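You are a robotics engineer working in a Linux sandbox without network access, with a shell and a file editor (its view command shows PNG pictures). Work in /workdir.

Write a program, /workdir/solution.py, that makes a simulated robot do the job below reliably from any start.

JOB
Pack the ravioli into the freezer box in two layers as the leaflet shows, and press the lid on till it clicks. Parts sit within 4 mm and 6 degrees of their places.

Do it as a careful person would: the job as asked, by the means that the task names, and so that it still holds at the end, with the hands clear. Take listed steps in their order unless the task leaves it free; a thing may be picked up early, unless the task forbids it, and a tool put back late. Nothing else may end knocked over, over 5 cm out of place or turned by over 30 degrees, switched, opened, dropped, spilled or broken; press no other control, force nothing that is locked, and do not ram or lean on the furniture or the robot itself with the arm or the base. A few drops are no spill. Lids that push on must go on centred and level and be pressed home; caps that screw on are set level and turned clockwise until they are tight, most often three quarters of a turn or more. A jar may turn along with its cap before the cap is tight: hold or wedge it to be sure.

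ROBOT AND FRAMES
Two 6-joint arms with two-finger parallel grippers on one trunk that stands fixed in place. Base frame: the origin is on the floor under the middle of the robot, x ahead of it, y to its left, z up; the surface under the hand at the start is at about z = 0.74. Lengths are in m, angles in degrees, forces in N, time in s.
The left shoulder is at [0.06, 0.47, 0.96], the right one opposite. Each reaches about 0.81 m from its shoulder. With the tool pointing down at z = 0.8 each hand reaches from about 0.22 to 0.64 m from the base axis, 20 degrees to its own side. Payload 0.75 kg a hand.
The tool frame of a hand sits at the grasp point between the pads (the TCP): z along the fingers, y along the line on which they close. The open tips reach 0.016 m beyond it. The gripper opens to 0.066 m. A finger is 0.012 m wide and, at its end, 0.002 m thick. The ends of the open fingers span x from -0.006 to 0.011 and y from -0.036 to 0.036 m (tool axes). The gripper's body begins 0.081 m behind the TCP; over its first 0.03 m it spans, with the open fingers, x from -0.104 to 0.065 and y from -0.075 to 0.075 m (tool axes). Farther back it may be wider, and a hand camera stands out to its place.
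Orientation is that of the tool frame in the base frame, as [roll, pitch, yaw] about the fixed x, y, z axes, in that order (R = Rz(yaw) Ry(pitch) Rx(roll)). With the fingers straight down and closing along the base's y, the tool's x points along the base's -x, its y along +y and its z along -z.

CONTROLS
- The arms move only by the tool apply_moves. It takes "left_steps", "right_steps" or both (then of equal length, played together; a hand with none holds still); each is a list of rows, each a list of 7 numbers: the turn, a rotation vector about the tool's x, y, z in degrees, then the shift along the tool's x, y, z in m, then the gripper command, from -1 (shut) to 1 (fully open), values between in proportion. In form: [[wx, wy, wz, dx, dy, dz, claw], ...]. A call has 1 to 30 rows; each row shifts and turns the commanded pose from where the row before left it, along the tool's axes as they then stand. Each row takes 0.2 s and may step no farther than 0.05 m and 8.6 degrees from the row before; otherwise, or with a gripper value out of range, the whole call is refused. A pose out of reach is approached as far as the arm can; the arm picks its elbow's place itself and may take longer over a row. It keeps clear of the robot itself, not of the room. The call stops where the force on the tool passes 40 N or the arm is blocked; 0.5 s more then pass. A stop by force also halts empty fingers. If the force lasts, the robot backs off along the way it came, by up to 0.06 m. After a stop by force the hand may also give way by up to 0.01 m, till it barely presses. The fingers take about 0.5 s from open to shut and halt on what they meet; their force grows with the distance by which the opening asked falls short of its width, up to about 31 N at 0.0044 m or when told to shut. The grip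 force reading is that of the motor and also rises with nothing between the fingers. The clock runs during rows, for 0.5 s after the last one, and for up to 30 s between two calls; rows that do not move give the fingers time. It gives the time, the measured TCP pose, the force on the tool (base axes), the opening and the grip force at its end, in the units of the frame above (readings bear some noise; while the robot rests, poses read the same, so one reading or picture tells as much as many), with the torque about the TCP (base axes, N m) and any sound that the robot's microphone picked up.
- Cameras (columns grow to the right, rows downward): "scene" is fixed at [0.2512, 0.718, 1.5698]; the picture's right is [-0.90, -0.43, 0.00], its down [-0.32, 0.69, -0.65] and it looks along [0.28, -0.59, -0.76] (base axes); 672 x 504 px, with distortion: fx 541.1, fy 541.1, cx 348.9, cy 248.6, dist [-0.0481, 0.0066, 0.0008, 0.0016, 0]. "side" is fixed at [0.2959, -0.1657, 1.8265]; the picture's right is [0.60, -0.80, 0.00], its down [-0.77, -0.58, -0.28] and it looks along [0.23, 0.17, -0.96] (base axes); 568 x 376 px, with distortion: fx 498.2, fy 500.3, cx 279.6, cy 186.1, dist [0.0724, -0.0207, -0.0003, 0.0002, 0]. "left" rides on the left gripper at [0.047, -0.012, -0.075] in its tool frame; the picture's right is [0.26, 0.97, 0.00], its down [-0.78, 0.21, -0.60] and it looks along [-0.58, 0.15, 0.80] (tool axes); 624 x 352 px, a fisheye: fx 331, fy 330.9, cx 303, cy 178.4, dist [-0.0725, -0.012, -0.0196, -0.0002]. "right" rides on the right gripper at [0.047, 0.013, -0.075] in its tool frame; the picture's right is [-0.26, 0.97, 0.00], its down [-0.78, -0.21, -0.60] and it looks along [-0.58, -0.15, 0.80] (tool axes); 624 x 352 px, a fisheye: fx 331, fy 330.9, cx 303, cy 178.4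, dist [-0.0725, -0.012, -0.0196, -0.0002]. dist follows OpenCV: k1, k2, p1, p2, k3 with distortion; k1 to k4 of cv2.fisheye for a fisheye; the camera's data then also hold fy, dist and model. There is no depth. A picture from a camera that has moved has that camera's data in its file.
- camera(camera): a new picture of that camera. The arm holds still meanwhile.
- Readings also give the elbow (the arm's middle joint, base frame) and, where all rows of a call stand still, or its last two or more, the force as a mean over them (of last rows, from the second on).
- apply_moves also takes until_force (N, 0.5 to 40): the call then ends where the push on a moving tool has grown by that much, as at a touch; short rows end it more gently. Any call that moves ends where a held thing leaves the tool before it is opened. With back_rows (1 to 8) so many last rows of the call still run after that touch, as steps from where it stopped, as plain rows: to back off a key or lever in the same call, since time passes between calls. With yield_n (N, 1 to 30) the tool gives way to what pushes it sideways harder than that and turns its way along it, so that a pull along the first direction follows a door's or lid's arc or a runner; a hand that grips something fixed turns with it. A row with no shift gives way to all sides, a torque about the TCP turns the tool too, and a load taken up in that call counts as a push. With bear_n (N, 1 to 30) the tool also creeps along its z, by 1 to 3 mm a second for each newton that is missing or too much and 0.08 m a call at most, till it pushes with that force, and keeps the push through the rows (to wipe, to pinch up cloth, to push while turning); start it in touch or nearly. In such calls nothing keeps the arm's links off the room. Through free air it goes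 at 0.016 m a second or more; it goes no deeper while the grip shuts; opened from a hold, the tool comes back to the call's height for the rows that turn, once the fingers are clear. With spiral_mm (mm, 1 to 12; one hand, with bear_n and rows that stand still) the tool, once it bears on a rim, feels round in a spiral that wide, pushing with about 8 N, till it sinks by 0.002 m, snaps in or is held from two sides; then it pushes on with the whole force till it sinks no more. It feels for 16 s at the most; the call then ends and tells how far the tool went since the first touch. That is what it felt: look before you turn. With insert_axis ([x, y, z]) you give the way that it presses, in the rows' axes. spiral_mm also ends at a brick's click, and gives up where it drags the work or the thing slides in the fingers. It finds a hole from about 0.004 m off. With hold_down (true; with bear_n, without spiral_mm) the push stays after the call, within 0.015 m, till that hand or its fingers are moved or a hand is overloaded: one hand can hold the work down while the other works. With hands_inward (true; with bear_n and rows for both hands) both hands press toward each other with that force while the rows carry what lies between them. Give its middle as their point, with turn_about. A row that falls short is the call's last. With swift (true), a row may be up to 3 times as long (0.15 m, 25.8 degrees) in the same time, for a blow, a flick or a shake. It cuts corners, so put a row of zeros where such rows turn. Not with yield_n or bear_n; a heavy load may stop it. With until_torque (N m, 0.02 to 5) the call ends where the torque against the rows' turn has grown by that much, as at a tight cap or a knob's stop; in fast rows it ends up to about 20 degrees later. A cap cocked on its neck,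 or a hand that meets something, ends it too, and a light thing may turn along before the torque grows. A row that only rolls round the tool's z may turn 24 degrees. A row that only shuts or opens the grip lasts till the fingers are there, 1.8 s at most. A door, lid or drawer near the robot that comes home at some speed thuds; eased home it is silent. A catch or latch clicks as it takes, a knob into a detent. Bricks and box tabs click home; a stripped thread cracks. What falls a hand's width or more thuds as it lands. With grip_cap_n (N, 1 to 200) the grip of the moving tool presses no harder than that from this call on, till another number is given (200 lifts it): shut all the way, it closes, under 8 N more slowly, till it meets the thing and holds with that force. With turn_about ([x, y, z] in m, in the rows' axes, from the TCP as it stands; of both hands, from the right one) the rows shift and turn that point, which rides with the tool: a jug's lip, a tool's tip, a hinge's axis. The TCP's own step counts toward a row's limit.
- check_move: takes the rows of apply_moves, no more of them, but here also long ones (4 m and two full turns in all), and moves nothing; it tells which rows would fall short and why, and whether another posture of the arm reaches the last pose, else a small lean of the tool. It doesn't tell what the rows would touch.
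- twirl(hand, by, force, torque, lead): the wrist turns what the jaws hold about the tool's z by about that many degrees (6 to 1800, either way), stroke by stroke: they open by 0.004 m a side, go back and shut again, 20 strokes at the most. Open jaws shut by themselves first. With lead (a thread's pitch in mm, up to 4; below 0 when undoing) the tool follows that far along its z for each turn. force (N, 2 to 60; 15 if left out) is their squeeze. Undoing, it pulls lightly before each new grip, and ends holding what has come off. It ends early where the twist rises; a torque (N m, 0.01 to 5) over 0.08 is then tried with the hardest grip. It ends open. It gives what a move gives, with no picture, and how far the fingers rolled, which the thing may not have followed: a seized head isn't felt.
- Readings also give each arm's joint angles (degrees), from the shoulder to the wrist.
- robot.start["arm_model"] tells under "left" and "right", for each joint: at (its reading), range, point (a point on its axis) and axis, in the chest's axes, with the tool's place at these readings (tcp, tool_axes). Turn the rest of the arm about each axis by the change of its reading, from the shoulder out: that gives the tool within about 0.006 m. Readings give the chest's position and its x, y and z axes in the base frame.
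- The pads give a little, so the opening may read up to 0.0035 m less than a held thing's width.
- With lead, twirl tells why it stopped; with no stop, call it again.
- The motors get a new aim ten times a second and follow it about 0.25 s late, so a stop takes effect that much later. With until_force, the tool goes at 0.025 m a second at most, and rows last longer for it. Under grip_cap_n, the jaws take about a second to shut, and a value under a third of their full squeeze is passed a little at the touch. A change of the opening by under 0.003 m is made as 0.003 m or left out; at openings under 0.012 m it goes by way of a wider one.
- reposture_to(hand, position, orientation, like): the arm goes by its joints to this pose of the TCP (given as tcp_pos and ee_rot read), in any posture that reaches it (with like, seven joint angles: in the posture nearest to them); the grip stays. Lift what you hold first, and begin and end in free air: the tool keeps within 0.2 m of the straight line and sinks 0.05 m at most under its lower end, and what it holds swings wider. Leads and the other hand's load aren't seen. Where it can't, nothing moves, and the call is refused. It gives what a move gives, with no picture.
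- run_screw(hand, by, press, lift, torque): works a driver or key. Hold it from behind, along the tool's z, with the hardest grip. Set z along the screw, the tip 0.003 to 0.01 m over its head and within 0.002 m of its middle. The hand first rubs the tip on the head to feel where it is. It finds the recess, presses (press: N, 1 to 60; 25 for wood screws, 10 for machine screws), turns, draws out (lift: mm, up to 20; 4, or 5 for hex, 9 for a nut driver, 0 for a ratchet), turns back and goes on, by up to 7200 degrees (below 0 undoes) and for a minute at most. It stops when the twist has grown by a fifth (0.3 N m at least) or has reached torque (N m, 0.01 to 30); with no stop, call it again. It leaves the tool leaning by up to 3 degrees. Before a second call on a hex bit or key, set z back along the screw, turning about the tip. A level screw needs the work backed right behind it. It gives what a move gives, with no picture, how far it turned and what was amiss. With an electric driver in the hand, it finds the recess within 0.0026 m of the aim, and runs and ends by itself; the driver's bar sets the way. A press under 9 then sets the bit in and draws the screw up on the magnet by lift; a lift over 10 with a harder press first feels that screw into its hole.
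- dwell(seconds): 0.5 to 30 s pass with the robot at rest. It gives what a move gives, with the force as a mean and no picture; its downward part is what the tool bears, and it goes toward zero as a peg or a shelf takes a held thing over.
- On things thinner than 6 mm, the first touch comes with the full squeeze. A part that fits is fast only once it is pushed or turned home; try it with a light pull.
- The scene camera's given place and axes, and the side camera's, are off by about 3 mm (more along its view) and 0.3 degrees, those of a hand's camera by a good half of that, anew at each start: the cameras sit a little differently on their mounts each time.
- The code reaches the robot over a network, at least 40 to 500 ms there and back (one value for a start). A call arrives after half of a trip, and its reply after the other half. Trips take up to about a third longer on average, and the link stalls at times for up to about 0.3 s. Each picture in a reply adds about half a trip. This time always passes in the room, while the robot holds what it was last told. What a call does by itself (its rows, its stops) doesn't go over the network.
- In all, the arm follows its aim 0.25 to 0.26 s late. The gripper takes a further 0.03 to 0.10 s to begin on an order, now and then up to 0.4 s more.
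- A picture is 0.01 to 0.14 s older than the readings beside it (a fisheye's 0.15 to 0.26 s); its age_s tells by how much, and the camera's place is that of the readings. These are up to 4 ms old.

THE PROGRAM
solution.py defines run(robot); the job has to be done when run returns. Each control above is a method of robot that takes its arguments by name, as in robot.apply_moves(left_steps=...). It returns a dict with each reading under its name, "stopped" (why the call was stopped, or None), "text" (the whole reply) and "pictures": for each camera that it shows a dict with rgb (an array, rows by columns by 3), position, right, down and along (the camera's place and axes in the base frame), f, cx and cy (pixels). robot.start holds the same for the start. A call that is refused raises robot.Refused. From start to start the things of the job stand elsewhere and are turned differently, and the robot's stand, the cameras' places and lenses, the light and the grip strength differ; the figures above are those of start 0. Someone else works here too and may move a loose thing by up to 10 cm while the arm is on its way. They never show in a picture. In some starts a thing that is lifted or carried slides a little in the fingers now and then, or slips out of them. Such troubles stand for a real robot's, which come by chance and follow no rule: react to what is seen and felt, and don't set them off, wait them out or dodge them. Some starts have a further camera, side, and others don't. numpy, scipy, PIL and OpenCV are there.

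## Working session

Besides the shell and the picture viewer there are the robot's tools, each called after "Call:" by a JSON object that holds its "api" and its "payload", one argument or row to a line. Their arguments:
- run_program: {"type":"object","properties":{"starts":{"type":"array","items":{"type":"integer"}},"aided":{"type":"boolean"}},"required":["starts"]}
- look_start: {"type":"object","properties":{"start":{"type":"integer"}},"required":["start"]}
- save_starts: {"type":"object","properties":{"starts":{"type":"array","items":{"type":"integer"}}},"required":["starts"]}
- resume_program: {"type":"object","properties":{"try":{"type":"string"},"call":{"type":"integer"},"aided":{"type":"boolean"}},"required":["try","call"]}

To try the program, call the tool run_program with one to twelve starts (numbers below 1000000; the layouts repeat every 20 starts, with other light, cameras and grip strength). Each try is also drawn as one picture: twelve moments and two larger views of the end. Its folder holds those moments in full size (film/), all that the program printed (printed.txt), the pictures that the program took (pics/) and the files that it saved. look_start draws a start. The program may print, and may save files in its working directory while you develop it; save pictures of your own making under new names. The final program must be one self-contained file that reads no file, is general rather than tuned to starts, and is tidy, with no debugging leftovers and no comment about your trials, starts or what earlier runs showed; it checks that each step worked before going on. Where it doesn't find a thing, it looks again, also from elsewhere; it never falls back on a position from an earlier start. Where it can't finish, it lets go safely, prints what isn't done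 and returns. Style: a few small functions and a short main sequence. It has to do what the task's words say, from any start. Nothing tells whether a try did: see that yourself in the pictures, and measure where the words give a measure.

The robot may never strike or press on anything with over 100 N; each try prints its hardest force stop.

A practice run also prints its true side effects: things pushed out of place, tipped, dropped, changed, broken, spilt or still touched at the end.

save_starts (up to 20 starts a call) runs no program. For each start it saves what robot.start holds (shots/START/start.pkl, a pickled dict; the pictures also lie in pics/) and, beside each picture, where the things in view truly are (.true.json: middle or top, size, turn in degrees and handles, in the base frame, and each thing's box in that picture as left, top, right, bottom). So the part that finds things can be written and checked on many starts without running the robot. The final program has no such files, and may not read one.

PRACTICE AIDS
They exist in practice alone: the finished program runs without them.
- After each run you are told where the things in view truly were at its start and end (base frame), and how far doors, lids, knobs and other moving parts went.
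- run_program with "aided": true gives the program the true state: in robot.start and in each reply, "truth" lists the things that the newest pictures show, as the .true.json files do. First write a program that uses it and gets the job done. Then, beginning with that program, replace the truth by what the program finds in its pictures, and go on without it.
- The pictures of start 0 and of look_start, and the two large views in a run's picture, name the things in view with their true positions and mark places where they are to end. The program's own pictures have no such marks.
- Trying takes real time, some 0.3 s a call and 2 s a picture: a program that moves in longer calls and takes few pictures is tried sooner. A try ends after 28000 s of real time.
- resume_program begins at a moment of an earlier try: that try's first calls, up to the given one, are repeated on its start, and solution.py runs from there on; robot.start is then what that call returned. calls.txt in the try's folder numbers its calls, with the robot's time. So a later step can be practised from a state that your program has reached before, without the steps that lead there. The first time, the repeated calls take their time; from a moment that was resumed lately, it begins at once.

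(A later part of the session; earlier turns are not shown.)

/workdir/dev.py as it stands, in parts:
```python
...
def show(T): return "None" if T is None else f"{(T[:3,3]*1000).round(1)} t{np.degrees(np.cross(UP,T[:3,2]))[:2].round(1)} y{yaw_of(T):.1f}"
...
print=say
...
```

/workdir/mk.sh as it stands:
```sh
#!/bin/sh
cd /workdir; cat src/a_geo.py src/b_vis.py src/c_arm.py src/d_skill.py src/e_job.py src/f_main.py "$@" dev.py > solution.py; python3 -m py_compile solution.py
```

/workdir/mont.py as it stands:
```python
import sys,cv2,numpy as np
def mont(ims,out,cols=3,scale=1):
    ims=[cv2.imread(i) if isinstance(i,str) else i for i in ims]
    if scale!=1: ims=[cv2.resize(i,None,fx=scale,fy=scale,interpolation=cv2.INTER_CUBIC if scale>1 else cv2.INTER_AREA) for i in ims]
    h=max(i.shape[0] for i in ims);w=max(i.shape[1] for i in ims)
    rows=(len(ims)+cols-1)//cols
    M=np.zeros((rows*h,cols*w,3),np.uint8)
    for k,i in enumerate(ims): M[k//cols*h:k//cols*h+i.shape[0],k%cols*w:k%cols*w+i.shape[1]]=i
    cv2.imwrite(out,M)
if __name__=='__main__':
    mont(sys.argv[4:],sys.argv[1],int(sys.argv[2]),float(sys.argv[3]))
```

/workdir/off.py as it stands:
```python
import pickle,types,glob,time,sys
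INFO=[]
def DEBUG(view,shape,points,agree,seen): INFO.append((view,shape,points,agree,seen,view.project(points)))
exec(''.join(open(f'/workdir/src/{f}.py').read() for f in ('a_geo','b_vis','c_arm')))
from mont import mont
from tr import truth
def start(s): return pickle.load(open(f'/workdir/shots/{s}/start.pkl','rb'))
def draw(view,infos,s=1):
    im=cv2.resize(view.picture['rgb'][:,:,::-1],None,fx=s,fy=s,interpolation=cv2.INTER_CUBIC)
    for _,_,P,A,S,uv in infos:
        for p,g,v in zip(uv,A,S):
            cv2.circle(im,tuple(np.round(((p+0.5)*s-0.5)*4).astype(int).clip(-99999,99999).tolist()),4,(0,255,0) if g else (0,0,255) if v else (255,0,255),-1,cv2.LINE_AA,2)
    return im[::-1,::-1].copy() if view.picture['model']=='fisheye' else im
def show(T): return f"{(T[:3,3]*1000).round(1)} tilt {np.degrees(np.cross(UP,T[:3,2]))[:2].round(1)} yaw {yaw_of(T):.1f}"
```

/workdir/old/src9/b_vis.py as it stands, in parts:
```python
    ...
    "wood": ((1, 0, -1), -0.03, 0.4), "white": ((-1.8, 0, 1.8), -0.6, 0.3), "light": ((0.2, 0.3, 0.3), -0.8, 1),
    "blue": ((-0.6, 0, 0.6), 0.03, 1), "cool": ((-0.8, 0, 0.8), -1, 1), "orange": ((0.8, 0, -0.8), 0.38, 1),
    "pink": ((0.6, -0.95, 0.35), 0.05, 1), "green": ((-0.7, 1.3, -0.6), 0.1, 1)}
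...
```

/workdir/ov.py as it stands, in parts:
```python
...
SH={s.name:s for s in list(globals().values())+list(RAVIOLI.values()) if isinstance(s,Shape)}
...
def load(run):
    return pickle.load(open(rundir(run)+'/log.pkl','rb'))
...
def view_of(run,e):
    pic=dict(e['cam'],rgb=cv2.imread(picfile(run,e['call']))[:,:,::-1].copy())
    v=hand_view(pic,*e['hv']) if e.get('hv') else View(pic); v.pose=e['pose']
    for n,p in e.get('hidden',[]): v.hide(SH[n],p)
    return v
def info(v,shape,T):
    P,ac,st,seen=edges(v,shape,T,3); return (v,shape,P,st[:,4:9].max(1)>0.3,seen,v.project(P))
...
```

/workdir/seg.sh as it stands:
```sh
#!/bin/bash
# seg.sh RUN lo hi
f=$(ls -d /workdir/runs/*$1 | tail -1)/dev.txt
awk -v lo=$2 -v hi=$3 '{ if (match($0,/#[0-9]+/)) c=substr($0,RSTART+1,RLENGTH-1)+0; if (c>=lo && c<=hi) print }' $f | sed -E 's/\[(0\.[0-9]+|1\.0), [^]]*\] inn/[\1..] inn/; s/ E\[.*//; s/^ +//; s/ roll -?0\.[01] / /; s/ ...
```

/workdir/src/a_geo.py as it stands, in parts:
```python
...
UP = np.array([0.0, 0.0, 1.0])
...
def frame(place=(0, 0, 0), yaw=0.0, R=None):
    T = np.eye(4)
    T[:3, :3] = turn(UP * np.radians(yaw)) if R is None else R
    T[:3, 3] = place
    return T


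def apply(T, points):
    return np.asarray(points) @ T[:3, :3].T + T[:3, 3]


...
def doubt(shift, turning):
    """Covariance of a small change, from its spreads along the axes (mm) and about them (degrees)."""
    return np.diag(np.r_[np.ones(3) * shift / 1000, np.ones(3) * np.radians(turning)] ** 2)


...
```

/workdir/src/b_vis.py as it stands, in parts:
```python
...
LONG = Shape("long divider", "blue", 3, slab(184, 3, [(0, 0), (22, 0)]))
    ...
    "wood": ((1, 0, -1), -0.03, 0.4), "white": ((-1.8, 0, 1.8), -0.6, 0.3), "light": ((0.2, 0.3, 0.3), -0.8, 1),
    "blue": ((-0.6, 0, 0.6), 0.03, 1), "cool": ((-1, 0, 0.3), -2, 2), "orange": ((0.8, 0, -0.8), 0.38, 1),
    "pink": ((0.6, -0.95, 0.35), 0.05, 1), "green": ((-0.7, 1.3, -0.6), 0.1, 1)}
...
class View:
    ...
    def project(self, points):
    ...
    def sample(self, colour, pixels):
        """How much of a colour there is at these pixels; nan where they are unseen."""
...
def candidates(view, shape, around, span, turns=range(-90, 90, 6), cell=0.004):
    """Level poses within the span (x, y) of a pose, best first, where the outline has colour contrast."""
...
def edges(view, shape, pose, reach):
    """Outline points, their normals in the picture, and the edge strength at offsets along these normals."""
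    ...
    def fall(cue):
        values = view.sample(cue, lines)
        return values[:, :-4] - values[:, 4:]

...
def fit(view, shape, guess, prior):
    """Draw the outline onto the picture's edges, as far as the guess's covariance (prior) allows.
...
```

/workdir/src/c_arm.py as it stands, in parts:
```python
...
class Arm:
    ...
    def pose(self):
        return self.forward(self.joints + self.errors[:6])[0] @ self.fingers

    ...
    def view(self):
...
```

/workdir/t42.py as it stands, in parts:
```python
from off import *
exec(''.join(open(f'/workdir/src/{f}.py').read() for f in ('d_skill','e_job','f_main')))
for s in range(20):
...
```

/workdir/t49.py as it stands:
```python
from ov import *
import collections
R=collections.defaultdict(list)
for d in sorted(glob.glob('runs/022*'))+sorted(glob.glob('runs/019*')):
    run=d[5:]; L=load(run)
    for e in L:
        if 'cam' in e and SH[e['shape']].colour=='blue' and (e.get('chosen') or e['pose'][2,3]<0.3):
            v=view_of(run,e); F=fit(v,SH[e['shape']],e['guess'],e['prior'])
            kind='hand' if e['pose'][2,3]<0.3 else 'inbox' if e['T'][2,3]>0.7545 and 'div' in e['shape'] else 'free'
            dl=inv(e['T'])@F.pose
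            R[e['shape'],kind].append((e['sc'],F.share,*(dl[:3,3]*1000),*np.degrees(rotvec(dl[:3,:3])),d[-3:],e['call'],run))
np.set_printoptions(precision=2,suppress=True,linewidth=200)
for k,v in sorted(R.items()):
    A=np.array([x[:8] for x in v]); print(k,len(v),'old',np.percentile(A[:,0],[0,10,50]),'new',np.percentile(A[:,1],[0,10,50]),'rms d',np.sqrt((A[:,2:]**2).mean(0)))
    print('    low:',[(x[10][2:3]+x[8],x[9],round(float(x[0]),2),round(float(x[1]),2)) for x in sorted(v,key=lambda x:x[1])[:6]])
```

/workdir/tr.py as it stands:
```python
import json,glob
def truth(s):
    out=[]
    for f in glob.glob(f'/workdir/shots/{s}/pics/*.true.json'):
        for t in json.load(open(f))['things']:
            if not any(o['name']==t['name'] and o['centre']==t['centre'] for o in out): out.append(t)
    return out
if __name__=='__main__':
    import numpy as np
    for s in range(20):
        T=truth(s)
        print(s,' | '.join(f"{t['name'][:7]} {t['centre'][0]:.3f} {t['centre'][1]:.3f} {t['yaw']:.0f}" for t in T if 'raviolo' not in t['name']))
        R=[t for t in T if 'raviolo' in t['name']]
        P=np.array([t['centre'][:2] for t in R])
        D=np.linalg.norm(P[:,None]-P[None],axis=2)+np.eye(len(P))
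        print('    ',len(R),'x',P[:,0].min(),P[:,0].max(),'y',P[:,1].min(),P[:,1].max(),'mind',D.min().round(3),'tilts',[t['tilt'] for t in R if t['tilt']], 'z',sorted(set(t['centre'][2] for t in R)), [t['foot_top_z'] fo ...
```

View /workdir/v/a.png

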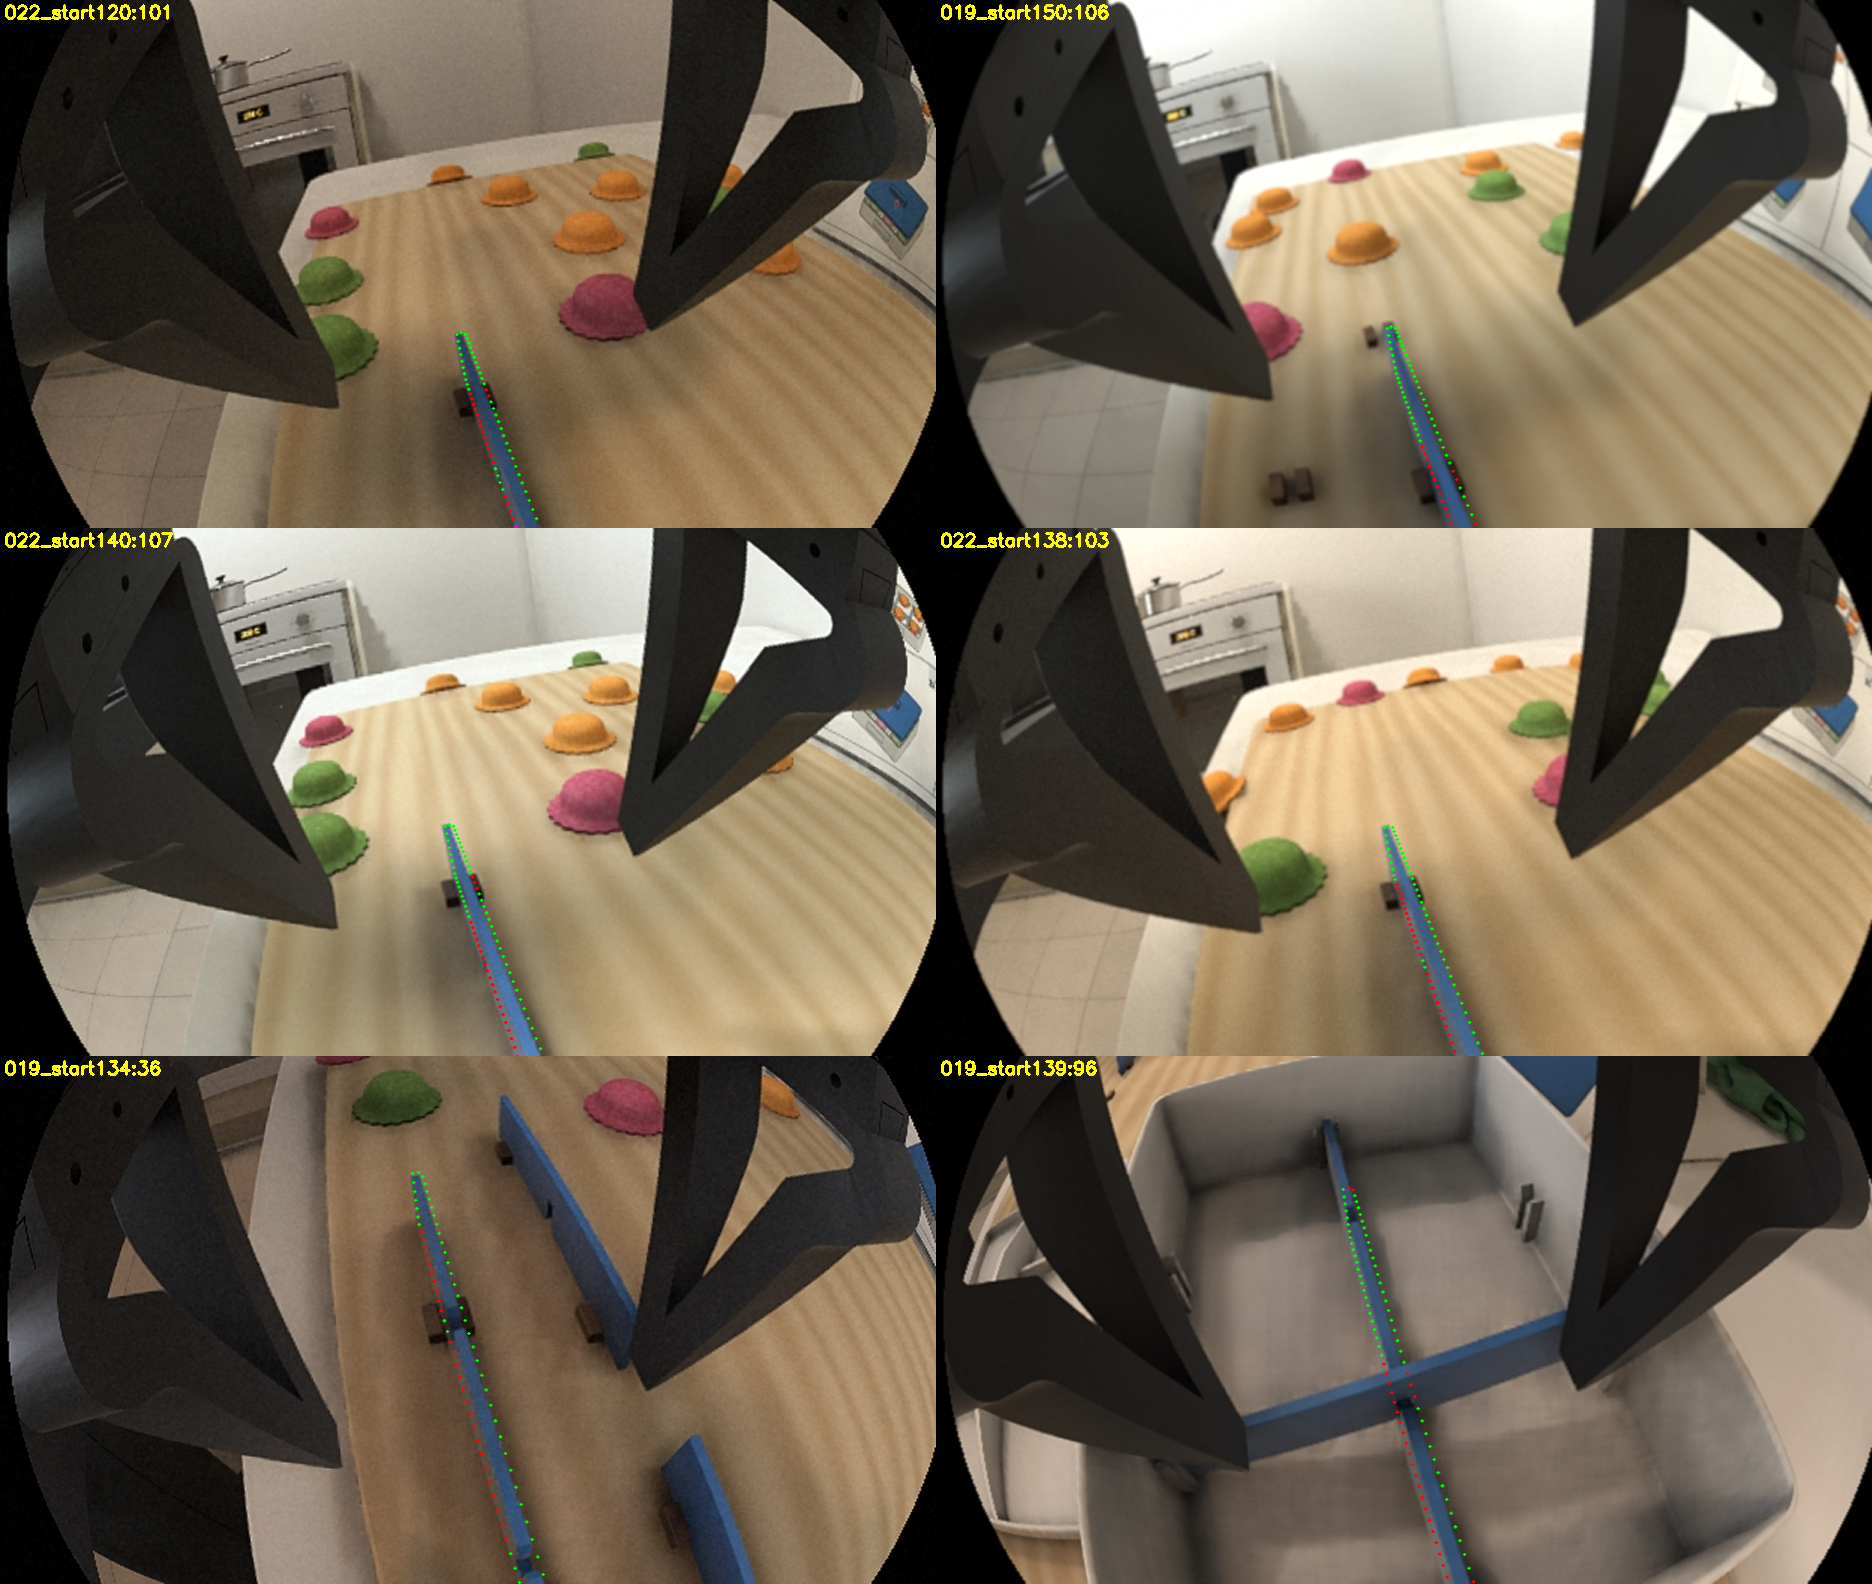

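```bash
cd /workdir && python3 - <<'E'
def sub(f,a,b):
    s=open(f).read(); assert s.count(a)==1,(f,a,s.count(a)); open(f,'w').write(s.replace(a,b))
sub('src/b_vis.py','"cool": ((-1, 0, 0.3), -2, 2)','"cool": ((-0.8, 0, 0.8), -1, 1)')
E
grep -n "divider" runs/024_start132/dev.txt | grep spot | head -24 | cut -c1-220
cat > t55.py <<'E'
from ov import *
np.set_printoptions(precision=2,suppress=True,linewidth=250)
run,c=sys.argv[1].split(':'); c=int(c); L=load(run)
e=[e for e in L if e['call']==c and 'cam' in e and 'divider' in e['shape']][0]
v=view_of(run,e); shape=SH[e['shape']]
P,ac,st,seen=edges(v,shape,e['guess'],6); uv=v.project(P)
for i in range(0,len(P),len(P)//12):
    lines=uv[i]+np.arange(-12,8,1.)[None,:,None]*ac[i]
    print(i,apply(inv(e['guess']),P[i])*1000); print('  blue',v.sample('blue',lines)[0]); print('  cool',v.sample('cool',lines)[0])
E
```

```text
39:   spot#36 long divider  [348.7 -97.6 752. ] t[ 0. -0.] y89.9 [0.85] inn[-4.6  9.9 -0. ] v1.0 TRUE [ 350 -100  763] y-90 t0
42:   spot#38 long divider  [348.6 -97.8 751.9] t[-0. -0.] y89.8 [0.88] inn[ 0.  -0.1 -0. ] v1.7 TRUE [ 350 -100  763] y-90 t0
44:   spot#40 long divider  [348.5 -97.9 751.9] t[-0. -0.] y89.8 [0.88] inn[-0.  -0.1 -0. ] v1.5 TRUE [ 350 -100  763] y-90 t0
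70:   spot#58 long divider  [ 553.7 -401.3  754.7] t[-0.  -2.3] y89.9 [0.88] inn[ 1.5 -0.  -0.5] v5.9 TRUE [ 553 -404  767] y-90 t0
73:   spot#60 long divider  [ 553.6 -401.6  755. ] t[-0.  -2.1] y89.9 [0.65, 0.63, 0.64, 0.48] inn[-0.1 -0.3  0.2] v1.7 TRUE [ 553 -404  767] y-90 t0
78:   spot#62 short divider  [ 393.1 -176.5  752. ] t[ 0. -0.] y90.3 [0.88] inn[-5.1  8.8 -0. ] v0.9 TRUE [ 395 -178  763] y-90 t0
81:   spot#64 short divider  [ 393.2 -176.5  751.9] t[-0. -0.] y90.1 [0.96] inn[ 0.4  0.  -0.1] v1.0 TRUE [ 395 -178  763] y-90 t0
83:   spot#66 short divider  [ 393.4 -176.4  751.9] t[-0. -0.] y90.1 [0.96] inn[0.2 0.  0. ] v1.0 TRUE [ 395 -178  763] y-90 t0
109:   spot#84 short divider  [ 553.  -434.1  754.6] t[-3.  -0.1] y0.1 [0.95] inn[ 0.1 -1.6 -0.7] v5.3 TRUE [ 554 -434  767] y180 t0
112:   spot#86 short divider  [ 562.5 -426.   751.6] t[12.8  0.3] y0.2 [0.57, 0.63, 0.79, 0.48, 0.18] inn[ 9.4  8.5 -3. ] v2.8 TRUE [ 554 -434  767] y180 t0
119:   spot#91 short divider  [ 564.7 -426.3  752.1] t[12.1  0.4] y0.3 [0.87] inn[ 2.  -0.2 -3.6] v2.6 TRUE [ 554 -434  767] y180 t0
122:   spot#93 short divider  [ 548.9 -436.1  753.9] t[-7.1  0. ] y0.1 [0.41, 0.44, 0.94] inn[-15.7 -10.    1.8] v5.2 TRUE [ 554 -434  767] y180 t0
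124:   spot#95 short divider  [ 547.5 -435.4  755.7] t[-6.4 -0.1] y0.1 [0.96] inn[-1.5  0.9  1.8] v4.0 TRUE [ 554 -434  767] y180 t0
126:   spot#97 short divider  [ 547.5 -435.4  755.6] t[-6.3 -0.3] y0.1 [0.96] inn[ 0.1  0.  -0.1] v3.8 TRUE [ 554 -434  767] y180 t0
153:   spot#116 short divider  [ 553.  -437.5  754.9] t[-3. -0.] y-0.1 [0.97] inn[-0.4 -1.4 -0.7] v5.3 TRUE [ 554 -438  767] y180 t0
156:   spot#118 short divider  [ 557.7 -435.5  751.1] t[-2.4  1.1] y0.5 [0.58, 0.67, 0.75, 0.48, 0.15, 0.26] inn[ 4.7  2.  -3.8] v2.5 TRUE [ 554 -438  767] y180 t0
163:   spot#123 short divider  [ 560.8 -429.6  752.5] t[13.2  0.3] y0.0 [0.82, 0.82, 0.82, 0.6, 0.51] inn[ 3.   6.3 -3.3] v2.7 TRUE [ 554 -438  767] y180 t0
166:   spot#125 short divider  [ 544.2 -439.5  754. ] t[-6.4  0.1] y-0.2 [0.41, 0.47, 0.92] inn[-16.7 -10.1   1.5] v5.1 TRUE [ 554 -438  767] y180 t0
168:   spot#127 short divider  [ 542.7 -438.9  755.8] t[-5.9 -0.1] y-0.2 [0.95] inn[-1.5  0.8  1.7] v4.0 TRUE [ 554 -438  767] y180 t0
170:   spot#129 short divider  [ 542.9 -438.7  755.4] t[-6.1 -0.1] y-0.3 [0.94] inn[ 0.2  0.3 -0.3] v3.8 TRUE [ 554 -438  767] y180 t0
```

```bash
cd /workdir && python3 t55.py 024_start132:86 2>&1 | head -45
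```

```text
0 [-60.43   1.5   22.  ]
  blue [0.03 0.03 0.03 0.03 0.03 0.03 0.03 0.03 0.03 0.03 0.03 0.03 0.03 0.03 0.03 0.03 0.03 0.03 0.03 0.03]
  cool [ 0.    0.01  0.01  0.01  0.   -0.   -0.   -0.01 -0.01 -0.01 -0.02 -0.02 -0.02 -0.02 -0.01 -0.02 -0.02 -0.02 -0.02 -0.01]
7 [-38.38   1.5   22.  ]
  blue [0.07 0.07 0.08 0.08 0.09 0.11 0.15 0.23 0.31 0.36 0.37 0.32 0.22 0.1  0.03 0.03 0.03 0.03 0.03 0.03]
  cool [ 0.03  0.03  0.03  0.04  0.04  0.05  0.07  0.11  0.16  0.2   0.21  0.18  0.12  0.06  0.   -0.03 -0.04 -0.04 -0.04 -0.04]
14 [-16.34   1.5   22.  ]
  blue [0.07 0.08 0.08 0.08 0.09 0.11 0.16 0.23 0.31 0.37 0.39 0.35 0.24 0.1  0.03 0.03 0.03 0.03 0.03 0.03]
  cool [ 0.03  0.03  0.03  0.03  0.04  0.05  0.07  0.11  0.16  0.2   0.21  0.19  0.13  0.05 -0.01 -0.04 -0.05 -0.05 -0.05 -0.05]
21 [ 5.71  1.5  22.  ]
  blue [0.11 0.12 0.13 0.13 0.13 0.13 0.17 0.23 0.3  0.34 0.35 0.31 0.22 0.12 0.05 0.03 0.03 0.03 0.03 0.03]
  cool [ 0.05  0.05  0.06  0.06  0.05  0.06  0.07  0.1   0.15  0.19  0.21  0.19  0.13  0.07  0.02 -0.   -0.01 -0.01 -0.01 -0.01]
28 [27.76  1.5  22.  ]
  blue [0.05 0.08 0.09 0.1  0.1  0.11 0.14 0.21 0.28 0.34 0.37 0.32 0.22 0.11 0.04 0.03 0.03 0.03 0.03 0.03]
  cool [ 0.03  0.04  0.05  0.05  0.05  0.05  0.07  0.11  0.16  0.21  0.23  0.21  0.15  0.07  0.02 -0.   -0.01 -0.01 -0.01 -0.01]
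35 [49.8  1.5 22. ]
  blue [0.04 0.06 0.09 0.11 0.13 0.14 0.16 0.21 0.28 0.35 0.36 0.33 0.24 0.13 0.05 0.03 0.03 0.03 0.03 0.03]
  cool [0.02 0.04 0.05 0.06 0.07 0.07 0.09 0.11 0.16 0.2  0.22 0.21 0.15 0.09 0.04 0.02 0.01 0.01 0.01 0.01]
42 [62.   -1.5  15.15]
  blue [0.03 0.06 0.13 0.23 0.31 0.36 0.37 0.35 0.31 0.25 0.2  0.14 0.09 0.05 0.03 0.03 0.03 0.03 0.03 0.03]
  cool [0.03 0.05 0.08 0.13 0.18 0.21 0.22 0.2  0.16 0.13 0.09 0.07 0.05 0.03 0.01 0.   0.   0.01 0.02 0.02]
49 [55.11 -1.5   0.  ]
  blue [0.35 0.3  0.23 0.17 0.13 0.12 0.11 0.11 0.1  0.07 0.04 0.03 0.03 0.03 0.03 0.03 0.03 0.03 0.03 0.03]
  cool [ 0.21  0.18  0.13  0.09  0.07  0.06  0.06  0.05  0.05  0.03  0.02 -0.01 -0.02 -0.03 -0.03 -0.03 -0.03 -0.03 -0.03 -0.03]
56 [33.06 -1.5   0.  ]
  blue [0.33 0.27 0.19 0.13 0.11 0.1  0.1  0.1  0.09 0.06 0.03 0.03 0.03 0.03 0.03 0.03 0.03 0.03 0.03 0.03]
  cool [ 0.19  0.14  0.09  0.06  0.05  0.05  0.05  0.04  0.04  0.03  0.01 -0.01 -0.02 -0.03 -0.03 -0.03 -0.03 -0.03 -0.03 -0.03]
63 [11.02 -1.5   0.  ]
  blue [0.32 0.28 0.25 0.28 0.32 0.35 0.36 0.38 0.39 0.4  0.4  0.4  0.41 0.41 0.41 0.4  0.39 0.39 0.38 0.37]
  cool [0.16 0.11 0.09 0.11 0.14 0.19 0.21 0.23 0.23 0.23 0.23 0.23 0.24 0.24 0.24 0.24 0.23 0.22 0.21 0.2 ]
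70 [-11.03  -1.5    0.  ]
  blue [0.24 0.16 0.11 0.09 0.08 0.08 0.07 0.06 0.05 0.03 0.03 0.03 0.03 0.03 0.03 0.03 0.03 0.03 0.03 0.03]
  cool [ 0.12  0.08  0.05  0.04  0.04  0.03  0.03  0.03  0.02  0.01 -0.01 -0.02 -0.04 -0.04 -0.04 -0.04 -0.04 -0.04 -0.04 -0.04]
77 [-33.07  -1.5    0.  ]
  blue [0.21 0.14 0.1  0.09 0.08 0.08 0.07 0.07 0.05 0.03 0.03 0.03 0.03 0.03 0.03 0.03 0.03 0.03 0.03 0.03]
  cool [ 0.1   0.06  0.04  0.04  0.04  0.03  0.03  0.03  0.02  0.01 -0.01 -0.02 -0.03 -0.04 -0.04 -0.04 -0.04 -0.04 -0.04 -0.04]
84 [-55.12  -1.5    0.  ]
  blue [0.03 0.03 0.03 0.03 0.03 0.03 0.03 0.03 0.03 0.03 0.03 0.03 0.03 0.03 0.03 0.03 0.03 0.03 0.03 0.03]
  cool [-0.01 -0.02 -0.02 -0.02 -0.02 -0.02 -0.03 -0.03 -0.03 -0.03 -0.04 -0.04 -0.04 -0.04 -0.04 -0.04 -0.04 -0.04 -0.04 -0.04]
91 [-62.     1.5   12.16]
  blue [0.03 0.03 0.03 0.03 0.03 0.03 0.03 0.03 0.03 0.03 0.03 0.03 0.03 0.03 0.03 0.03 0.03 0.04 0.04 0.03]
  cool [ 0.01 -0.   -0.01 -0.02 -0.02 -0.02 -0.01  0.    0.01  0.01  0.02  0.01  0.01  0.01  0.01  0.02  0.04  0.05  0.04  0.03]
```

```bash
cd /workdir && cat > ed.py <<'E'
def sub(f,a,b):
    f='/workdir/src/'+f+'.py'; s=open(f).read(); assert s.count(a)==1,(f,a,s.count(a)); open(f,'w').write(s.replace(a,b))
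E
python3 - <<'E'
from ed import sub
sub('b_vis','''CUES = {  # weights of log red, green and blue, and the range that tells the colour from its surroundings
    "wood": ((1, 0, -1), -0.03, 0.4), "white": ((-1.8, 0, 1.8), -0.6, 0.3), "light": ((0.2, 0.3, 0.3), -0.8, 1),
    "blue": ((-0.6, 0, 0.6), 0.03, 1), "cool": ((-0.8, 0, 0.8), -1, 1), "orange": ((0.8, 0, -0.8), 0.38, 1),
    "pink": ((0.6, -0.95, 0.35), 0.05, 1), "green": ((-0.7, 1.3, -0.6), 0.1, 1)}
''','''CUES = {  # weights of log red, green and blue, and the range that tells the colour from its surroundings
    "wood": ((1, 0, -1), -0.03, 0.4), "white": ((-1.8, 0, 1.8), -0.6, 0.3), "light": ((0.2, 0.3, 0.3), -0.8, 1),
    "blue": ((-0.6, 0, 0.6), 0.03, 1), "orange": ((0.8, 0, -0.8), 0.38, 1), "pink": ((0.6, -0.95, 0.35), 0.05, 1),
    "green": ((-0.7, 1.3, -0.6), 0.1, 1), "plain blue": ((-0.8, 0, 0.8), -1, 1), "plain dark": ((-1, 0, 0.3), -2, 2)}
''')
sub('b_vis','if colour == "cool" else','if "plain" in colour else')
sub('b_vis','''        shade = np.exp(-1.25 * np.nan_to_num(view.sample("light", lines)).mean(1, keepdims=True))
        drop = np.where(cv2.dilate(np.nan_to_num(drop), np.ones((1, 13))) > 0.04, shade * fall("cool"), drop)
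''','''        flank = shape.thin and abs(apply(inv(pose), view.eye)[1]) > 0.03  # it is more dark than blue
        shade = np.exp(-1.25 * np.nan_to_num(view.sample("light", lines)).mean(1, keepdims=True))
        plain = shade * fall("plain dark" if flank else "plain blue")
        drop = np.where(cv2.dilate(np.nan_to_num(drop), np.ones((1, 13))) > 0.04, plain, drop)
''')
E
sed -i "s/sorted(glob.glob('runs\/022\*'))+sorted(glob.glob('runs\/019\*'))/sorted(glob.glob('runs\/024*'))/" t49.py; python3 t49.py
```

```text
('lid', 'free') 74 old [0.74 0.75 0.77] new [0.74 0.75 0.77] rms d [0. 0. 0. 0. 0. 0.]
    low: [('4132', 11, 0.74, 0.74), ('4141', 7, 0.75, 0.75), ('4144', 865, 0.75, 0.75), ('4123', 7, 0.75, 0.75), ('4123', 24, 0.75, 0.75), ('4144', 7, 0.75, 0.75)]
('lid', 'hand') 60 old [0.57 0.59 0.61] new [0.57 0.59 0.61] rms d [0. 0. 0. 0. 0. 0.]
    low: [('4137', 822, 0.57, 0.57), ('4123', 783, 0.58, 0.58), ('4123', 783, 0.58, 0.58), ('4123', 785, 0.58, 0.58), ('4123', 785, 0.59, 0.59), ('4144', 871, 0.59, 0.59)]
('long divider', 'free') 43 old [0.17 0.66 0.77] new [0.11 0.64 0.77] rms d [2.66 0.25 0.26 0.12 0.04 0.13]
    low: [('4143', 72, 0.17, 0.11), ('4140', 39, 0.5, 0.5), ('4144', 37, 0.6, 0.6), ('4137', 53, 0.61, 0.61), ('4138', 34, 0.75, 0.63), ('4142', 38, 0.66, 0.66)]
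('long divider', 'hand') 92 old [0.21 0.38 0.44] new [0.21 0.38 0.44] rms d [0. 0. 0. 0. 0. 0.]
    low: [('4143', 45, 0.21, 0.21), ('4150', 44, 0.3, 0.3), ('4150', 44, 0.32, 0.32), ('4144', 50, 0.33, 0.33), ('4144', 50, 0.36, 0.36), ('4140', 50, 0.36, 0.36)]
('long divider', 'inbox') 47 old [0.   0.02 0.77] new [0.   0.02 0.77] rms d [1.76 3.47 1.   0.35 0.48 2.35]
    low: [('4143', 79, 0.0, 0.0), ('4143', 112, 0.0, 0.0), ('4143', 123, 0.0, 0.0), ('4143', 134, 0.0, 0.0), ('4143', 145, 0.0, 0.0), ('4143', 64, 0.03, 0.03)]
('short divider', 'free') 77 old [0.55 0.67 0.88] new [0.45 0.67 0.89] rms d [1.23 1.06 0.5  2.39 0.17 0.23]
    low: [('4132', 91, 0.87, 0.45), ('4150', 92, 0.55, 0.55), ('4137', 79, 0.58, 0.58), ('4144', 96, 0.59, 0.59), ('4123', 80, 0.6, 0.6), ('4150', 94, 0.61, 0.61)]
('short divider', 'hand') 200 old [0.05 0.38 0.56] new [0.05 0.38 0.56] rms d [0. 0. 0. 0. 0. 0.]
    low: [('4132', 167, 0.05, 0.05), ('4132', 147, 0.17, 0.17), ('4123', 118, 0.2, 0.2), ('4123', 118, 0.2, 0.2), ('4120', 71, 0.26, 0.26), ('4120', 71, 0.26, 0.26)]
('short divider', 'inbox') 42 old [0.73 0.78 0.88] new [0.77 0.84 0.93] rms d [1.82 0.09 0.34 0.07 0.39 0.05]
    low: [('4120', 117, 0.78, 0.77), ('4123', 134, 0.73, 0.79), ('4120', 88, 0.74, 0.8), ('4150', 131, 0.82, 0.82), ('4139', 85, 0.78, 0.84), ('4138', 119, 0.85, 0.85)]
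```

```bash
cd /workdir && ./seg.sh 024_start143 44 62 200 | head -50
```

```text
mv#44 r to [ 550.3 -498.1 838.2] hd 89.9 lean 0.3 off [-0.1 3.4 -5. ] r[0.8 0.5 0.5] F[1.4, -0.6, 1.1] st 0.00
spot#45 box [ 550.2 -438.1 751.5] y89.8 [0.56..] inn[-0.2 0.3 -0.5] v0.6 TRUE [ 543 -439 779] y90 t0
!! call 46 stopped: stopped in row 1 (right hand): the held thing left the tool; the commanded pose is now the measured one
the long divider slipped out of the fingers
grip#47 right 0.0050 {} -> w 0.0061 F 0.0 at [ 546.9 -494.6 832. ] hd -269.6 lean 1.1 roll 1.2
mv#48 r to [ 546.9 -494.6 855.3] hd -269.6 lean 1.1 roll 1.2 off [ 3.8 -0.5 6.9] r[-0.1 -0.6 -0.1] F[-0.1, -0.5, -2.5] st 0.00
grip#49 right 0.0660 {} -> w 0.0657 F 0.1 at [ 551.2 -495.3 864.5] hd -269.7 lean 1.0 roll 0.3
mv#50 l to [429.3 218.9 959. ] hd -34.2 lean -0.0 off [0.1 0.9 9.2] r[-0.3 -0.9 0. ] F[-3.4, 2.9, -1.6] st 0.00
mv#51 r to [ 494.1 -441.7 872.6] hd 3.7 lean -0.0 off [-0.8 -3.4 -2.1] r[-0.2 -0.1 -0.2] F[5.0, 0.3, 0.0] st 0.00
spot#52 box [ 550.4 -437.5 751.9] y89.8 [0.75..] inn[-0. 0.7 -0.3] v0.7 TRUE [ 543 -439 779] y90 t0
mv#53 r to [ 495.2 -445.3 863.9] hd 0.7 lean -0.0 off [1. 1.6 0.3] r[ 0.1 -0.1 -0.1] F[-3.9, 0.4, -0.1] st 0.00
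spot#54 long divider NOT SEEN [ 546.3 -496.7 755.9] y90.7 [0.8..] inn[20.1 6. 6.4] vinf TRUE [ 542 -479 798] y-89 t20
mv#55 r to [ 501.6 -489.8 890.9] hd 45.7 lean -0.0 off [-0.8 0.4 1.7] r[-0.2 0.1 0.4] F[3.2, -0.7, -1.0] st 0.00
spot#56 long divider NOT SEEN [ 546.3 -496.7 755.9] y90.7 [0.88..] inn[16.2 6.6 10.9] vinf TRUE [ 542 -479 798] y-89 t20
mv#57 r to [ 500.5 -400.7 890.9] hd -44.3 lean -0.0 off [ 0. 0.2 -2.9] r[ 0.1 0.3 -0.4] F[-4.7, 0.0, 0.5] st 0.00
spot#58 long divider [ 559.2 -492.8 761.4] t[-3.3 1.7] y96.2 [0.89] inn[13.3 4.7 5.7] v3.4 TRUE [ 542 -479 798] y-89 t20
mv#59 r to [ 470.7 -482. 956.6] hd 26.2 lean -0.0 off [-2.2 -0.6 -0.4] r[-0.2 0.3 0.3] F[0.1, 0.6, -2.4] st 0.00
spot#60 long divider [ 561.2 -489.6 767. ] t[-3.2 1.4] y99.7 [0.53..] inn[2.7 3.7 5.7] v2.0 TRUE [ 542 -479 798] y-89 t20
misfit long divider [-52. -11. 11.1] t[1.4 3.2] y9.9
mv#61 r to [ 561.2 -489.6 834. ] hd -260.3 lean -0.0 off [0.8 1.7 0.1] r[ 0.3 0. -0.3] F[0.0, 0.2, 0.7] st 0.00
spot#62 long divider [ 547.6 -545.3 753.7] t[-0.1 -1.5] y89.8 [0.1..] inn[-14. -56. -13.3] v3.8 TRUE [ 542 -479 798] y-89 t20
```

```bash
cd /workdir && cat > t56.py <<'E'
from ov import *
from itertools import islice
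run='024_start143'; L=load(run); ims=[]
g0=[e for e in L if e['call']==54 and 'cam' in e][0]['guess']
for c in (54,56,58,60):
    e=[e for e in L if e['call']==c and 'cam' in e][0]; v=view_of(run,e)
    t=[t for t in e['truth'] if t['name']=='long divider'][0]
    print(c,t['centre'],t['yaw'],t['tilt'])
    for sp in ((12,12,20,4,15,5),(20,20,20,4,15,8),(20,20,20,10,15,8)):
        R=block_diag(g0[:3,:3],g0[:3,:3]); P=R@doubt(np.array(sp[:3]),np.array(sp[3:]))@R.T
        Fs=[fit(v,LONG,g,P) for g in [g0,*islice(candidates(v,LONG,g0,(0.06,0.06)),4)]]
        print('  ',sp,[(round(F.share,2),) for F in Fs]); 
        for F in (Fs[0],max(Fs,key=lambda F:F.share)): print('       ',show(F.pose@frame(UP*0.011)),np.sqrt(np.diag(F.doubt)[:3]).round(4)*1000)
    F=max(Fs,key=lambda F:F.share); ims.append(draw(v,[info(v,LONG,F.pose)],1.3))
mont(ims,'/workdir/v/a.png',2,1)
E
python3 t56.py
```

```text
54 [0.542, -0.479, 0.798] -89.0 20
   (12, 12, 20, 4, 15, 5) [(np.float64(0.88),), (np.float64(0.81),), (np.float64(0.89),), (np.float64(0.75),), (np.float64(0.73),)]
        [ 555.5 -480.4  789.9] tilt [-15.9   0.5] yaw 93.8 [ 5.4  4.  11.4]
        [ 563.9 -482.2  775.9] tilt [-8.4  3. ] yaw 98.8 [ 5.4  2.9 11.3]
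   (20, 20, 20, 4, 15, 8) [(np.float64(0.88),), (np.float64(0.77),), (np.float64(0.89),), (np.float64(0.74),), (np.float64(0.72),)]
        [ 558.  -479.8  785.2] tilt [-15.5   1.2] yaw 94.1 [ 5.9  4.7 12.6]
        [ 562.2 -481.3  778.5] tilt [-11.2   2.6] yaw 97.1 [ 5.8  3.6 12.4]
   (20, 20, 20, 10, 15, 8) [(np.float64(0.89),), (np.float64(0.82),), (np.float64(0.91),), (np.float64(0.76),), (np.float64(0.74),)]
        [ 561.1 -479.2  779.5] tilt [-14.9   3. ] yaw 94.7 [ 7.4  4.9 15.9]
        [ 566.  -480.3  771.3] tilt [-10.8   5. ] yaw 97.6 [ 7.4  3.9 15.9]
56 [0.542, -0.479, 0.798] -89.0 20
   (12, 12, 20, 4, 15, 5) [(np.float64(1.0),), (np.float64(1.0),), (np.float64(0.79),), (np.float64(0.76),), (np.float64(0.65),)]
        [ 554.4 -481.3  791.7] tilt [-16.2   0.5] yaw 93.5 [2.7 1.7 5.2]
        [ 554.4 -481.3  791.7] tilt [-16.2   0.5] yaw 93.5 [2.7 1.7 5.2]
   (20, 20, 20, 4, 15, 8) [(np.float64(1.0),), (np.float64(1.0),), (np.float64(0.82),), (np.float64(0.77),), (np.float64(0.68),)]
        [ 555.  -481.7  790.7] tilt [-15.4   0.7] yaw 94.0 [2.8 1.8 5.2]
        [ 555.  -481.7  790.7] tilt [-15.4   0.7] yaw 94.0 [2.8 1.8 5.2]
   (20, 20, 20, 10, 15, 8) [(np.float64(1.0),), (np.float64(1.0),), (np.float64(0.84),), (np.float64(0.79),), (np.float64(0.7),)]
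        [ 555.7 -482.2  789.4] tilt [-14.6   1.4] yaw 94.5 [3.  2.1 5.5]
        [ 555.7 -482.2  789.4] tilt [-14.6   1.4] yaw 94.5 [3.  2.1 5.5]
58 [0.542, -0.479, 0.798] -89.0 20
   (12, 12, 20, 4, 15, 5) [(np.float64(0.96),), (np.float64(0.99),), (np.float64(0.94),), (np.float64(0.97),), (np.float64(0.83),)]
        [ 553.7 -480.1  788.1] tilt [-18.1   0.1] yaw 91.9 [2.  1.5 6.5]
        [ 568.6 -550.1  771.1] tilt [-3.1  4.3] yaw 97.0 [3.7 7.1 9.8]
   (20, 20, 20, 4, 15, 8) [(np.float64(0.96),), (np.float64(0.99),), (np.float64(0.94),), (np.float64(0.96),), (np.float64(0.85),)]
        [ 555.2 -480.8  783.7] tilt [-17.2   0.5] yaw 92.2 [2.3 1.7 7.3]
        [ 567.9 -548.8  773.1] tilt [-2.5  4.2] yaw 97.2 [ 4.5  8.6 11.6]
   (20, 20, 20, 10, 15, 8) [(np.float64(0.96),), (np.float64(0.99),), (np.float64(0.94),), (np.float64(0.96),), (np.float64(0.84),)]
        [ 555.7 -481.   782.2] tilt [-17.1   0.9] yaw 92.2 [2.3 1.7 7.3]
        [ 569.6 -551.8  768.7] tilt [-3.6  6.1] yaw 96.9 [ 4.5  8.8 11.9]
60 [0.542, -0.479, 0.798] -89.0 20
   (12, 12, 20, 4, 15, 5) [(np.float64(0.99),), (np.float64(0.98),), (np.float64(0.91),), (np.float64(0.79),), (np.float64(0.69),)]
        [ 555.2 -482.9  789.7] tilt [-14.3   0.2] yaw 94.3 [3.1 2.  5.6]
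        [ 555.2 -482.9  789.7] tilt [-14.3   0.2] yaw 94.3 [3.1 2.  5.6]
   (20, 20, 20, 4, 15, 8) [(np.float64(0.99),), (np.float64(0.99),), (np.float64(0.99),), (np.float64(0.81),), (np.float64(0.68),)]
        [ 556.3 -483.8  787.8] tilt [-12.4   0.3] yaw 95.3 [2.9 2.2 5.2]
        [ 556.3 -483.8  787.8] tilt [-12.4   0.3] yaw 95.3 [2.9 2.2 5.2]
   (20, 20, 20, 10, 15, 8) [(np.float64(0.99),), (np.float64(0.99),), (np.float64(0.98),), (np.float64(0.82),), (np.float64(0.7),)]
        [ 556.8 -484.2  787.1] tilt [-11.7   0.8] yaw 95.7 [2.9 2.4 5.2]
        [ 556.8 -484.2  787.1] tilt [-11.7   0.8] yaw 95.7 [2.9 2.4 5.2]
```

```bash
cd /workdir && python3 - <<'E'
from off import *
S=start(0)
for s in ('left','right'): print(s,S['arm_model'][s]['at'],S['arm_model'][s]['range'])
E
grep -h "stopped" runs/024*/dev.txt runs/019*/dev.txt runs/018*/dev.txt | sed 's/.*stopped: //' | sed 's/[0-9.]\+/N/g' | cut -c1-110 | sort | uniq -c | sort -rn | head -20; grep -c "NOT SEEN" runs/024*/dev.txt
```

```text
left [49.91, 5.23, 0.0, 77.7, 0.02, 97.9, 49.75] [[-175.0, 175.0], [-104.0, 70.0], [0.0, 0.0], [2.0, 178.0], [-175.0, 175.0], [-105.0, 126.0], [-175.0, 175.0]]
right [53.95, 25.72, 0.0, 66.07, 0.0, 89.17, 53.65] [[-175.0, 175.0], [-104.0, 70.0], [0.0, 0.0], [2.0, 178.0], [-175.0, 175.0], [-105.0, 126.0], [-175.0, 175.0]]
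     43 stopped in row N (right hand): the force on the tool changed by as much as was asked; the commanded pose now l
     11 stopped in row N (right hand): the held thing left the tool; the commanded pose is now the measured one
      7 stopped in row N (left hand): the held thing left the tool; the commanded pose is now the measured one
      1 stopped in row N (right hand): the force on the tool passed its limit at N N (the readings are from after the 
      1 stopped in row N (right hand): the arm was blocked (hand on the other arm); the commanded pose is now the meas
runs/024_start120/dev.txt:14
runs/024_start123/dev.txt:5
runs/024_start132/dev.txt:0
runs/024_start137/dev.txt:3
runs/024_start138/dev.txt:6
runs/024_start139/dev.txt:9
runs/024_start140/dev.txt:8
runs/024_start141/dev.txt:9
runs/024_start142/dev.txt:1
runs/024_start143/dev.txt:10
runs/024_start144/dev.txt:8
runs/024_start150/dev.txt:5
```

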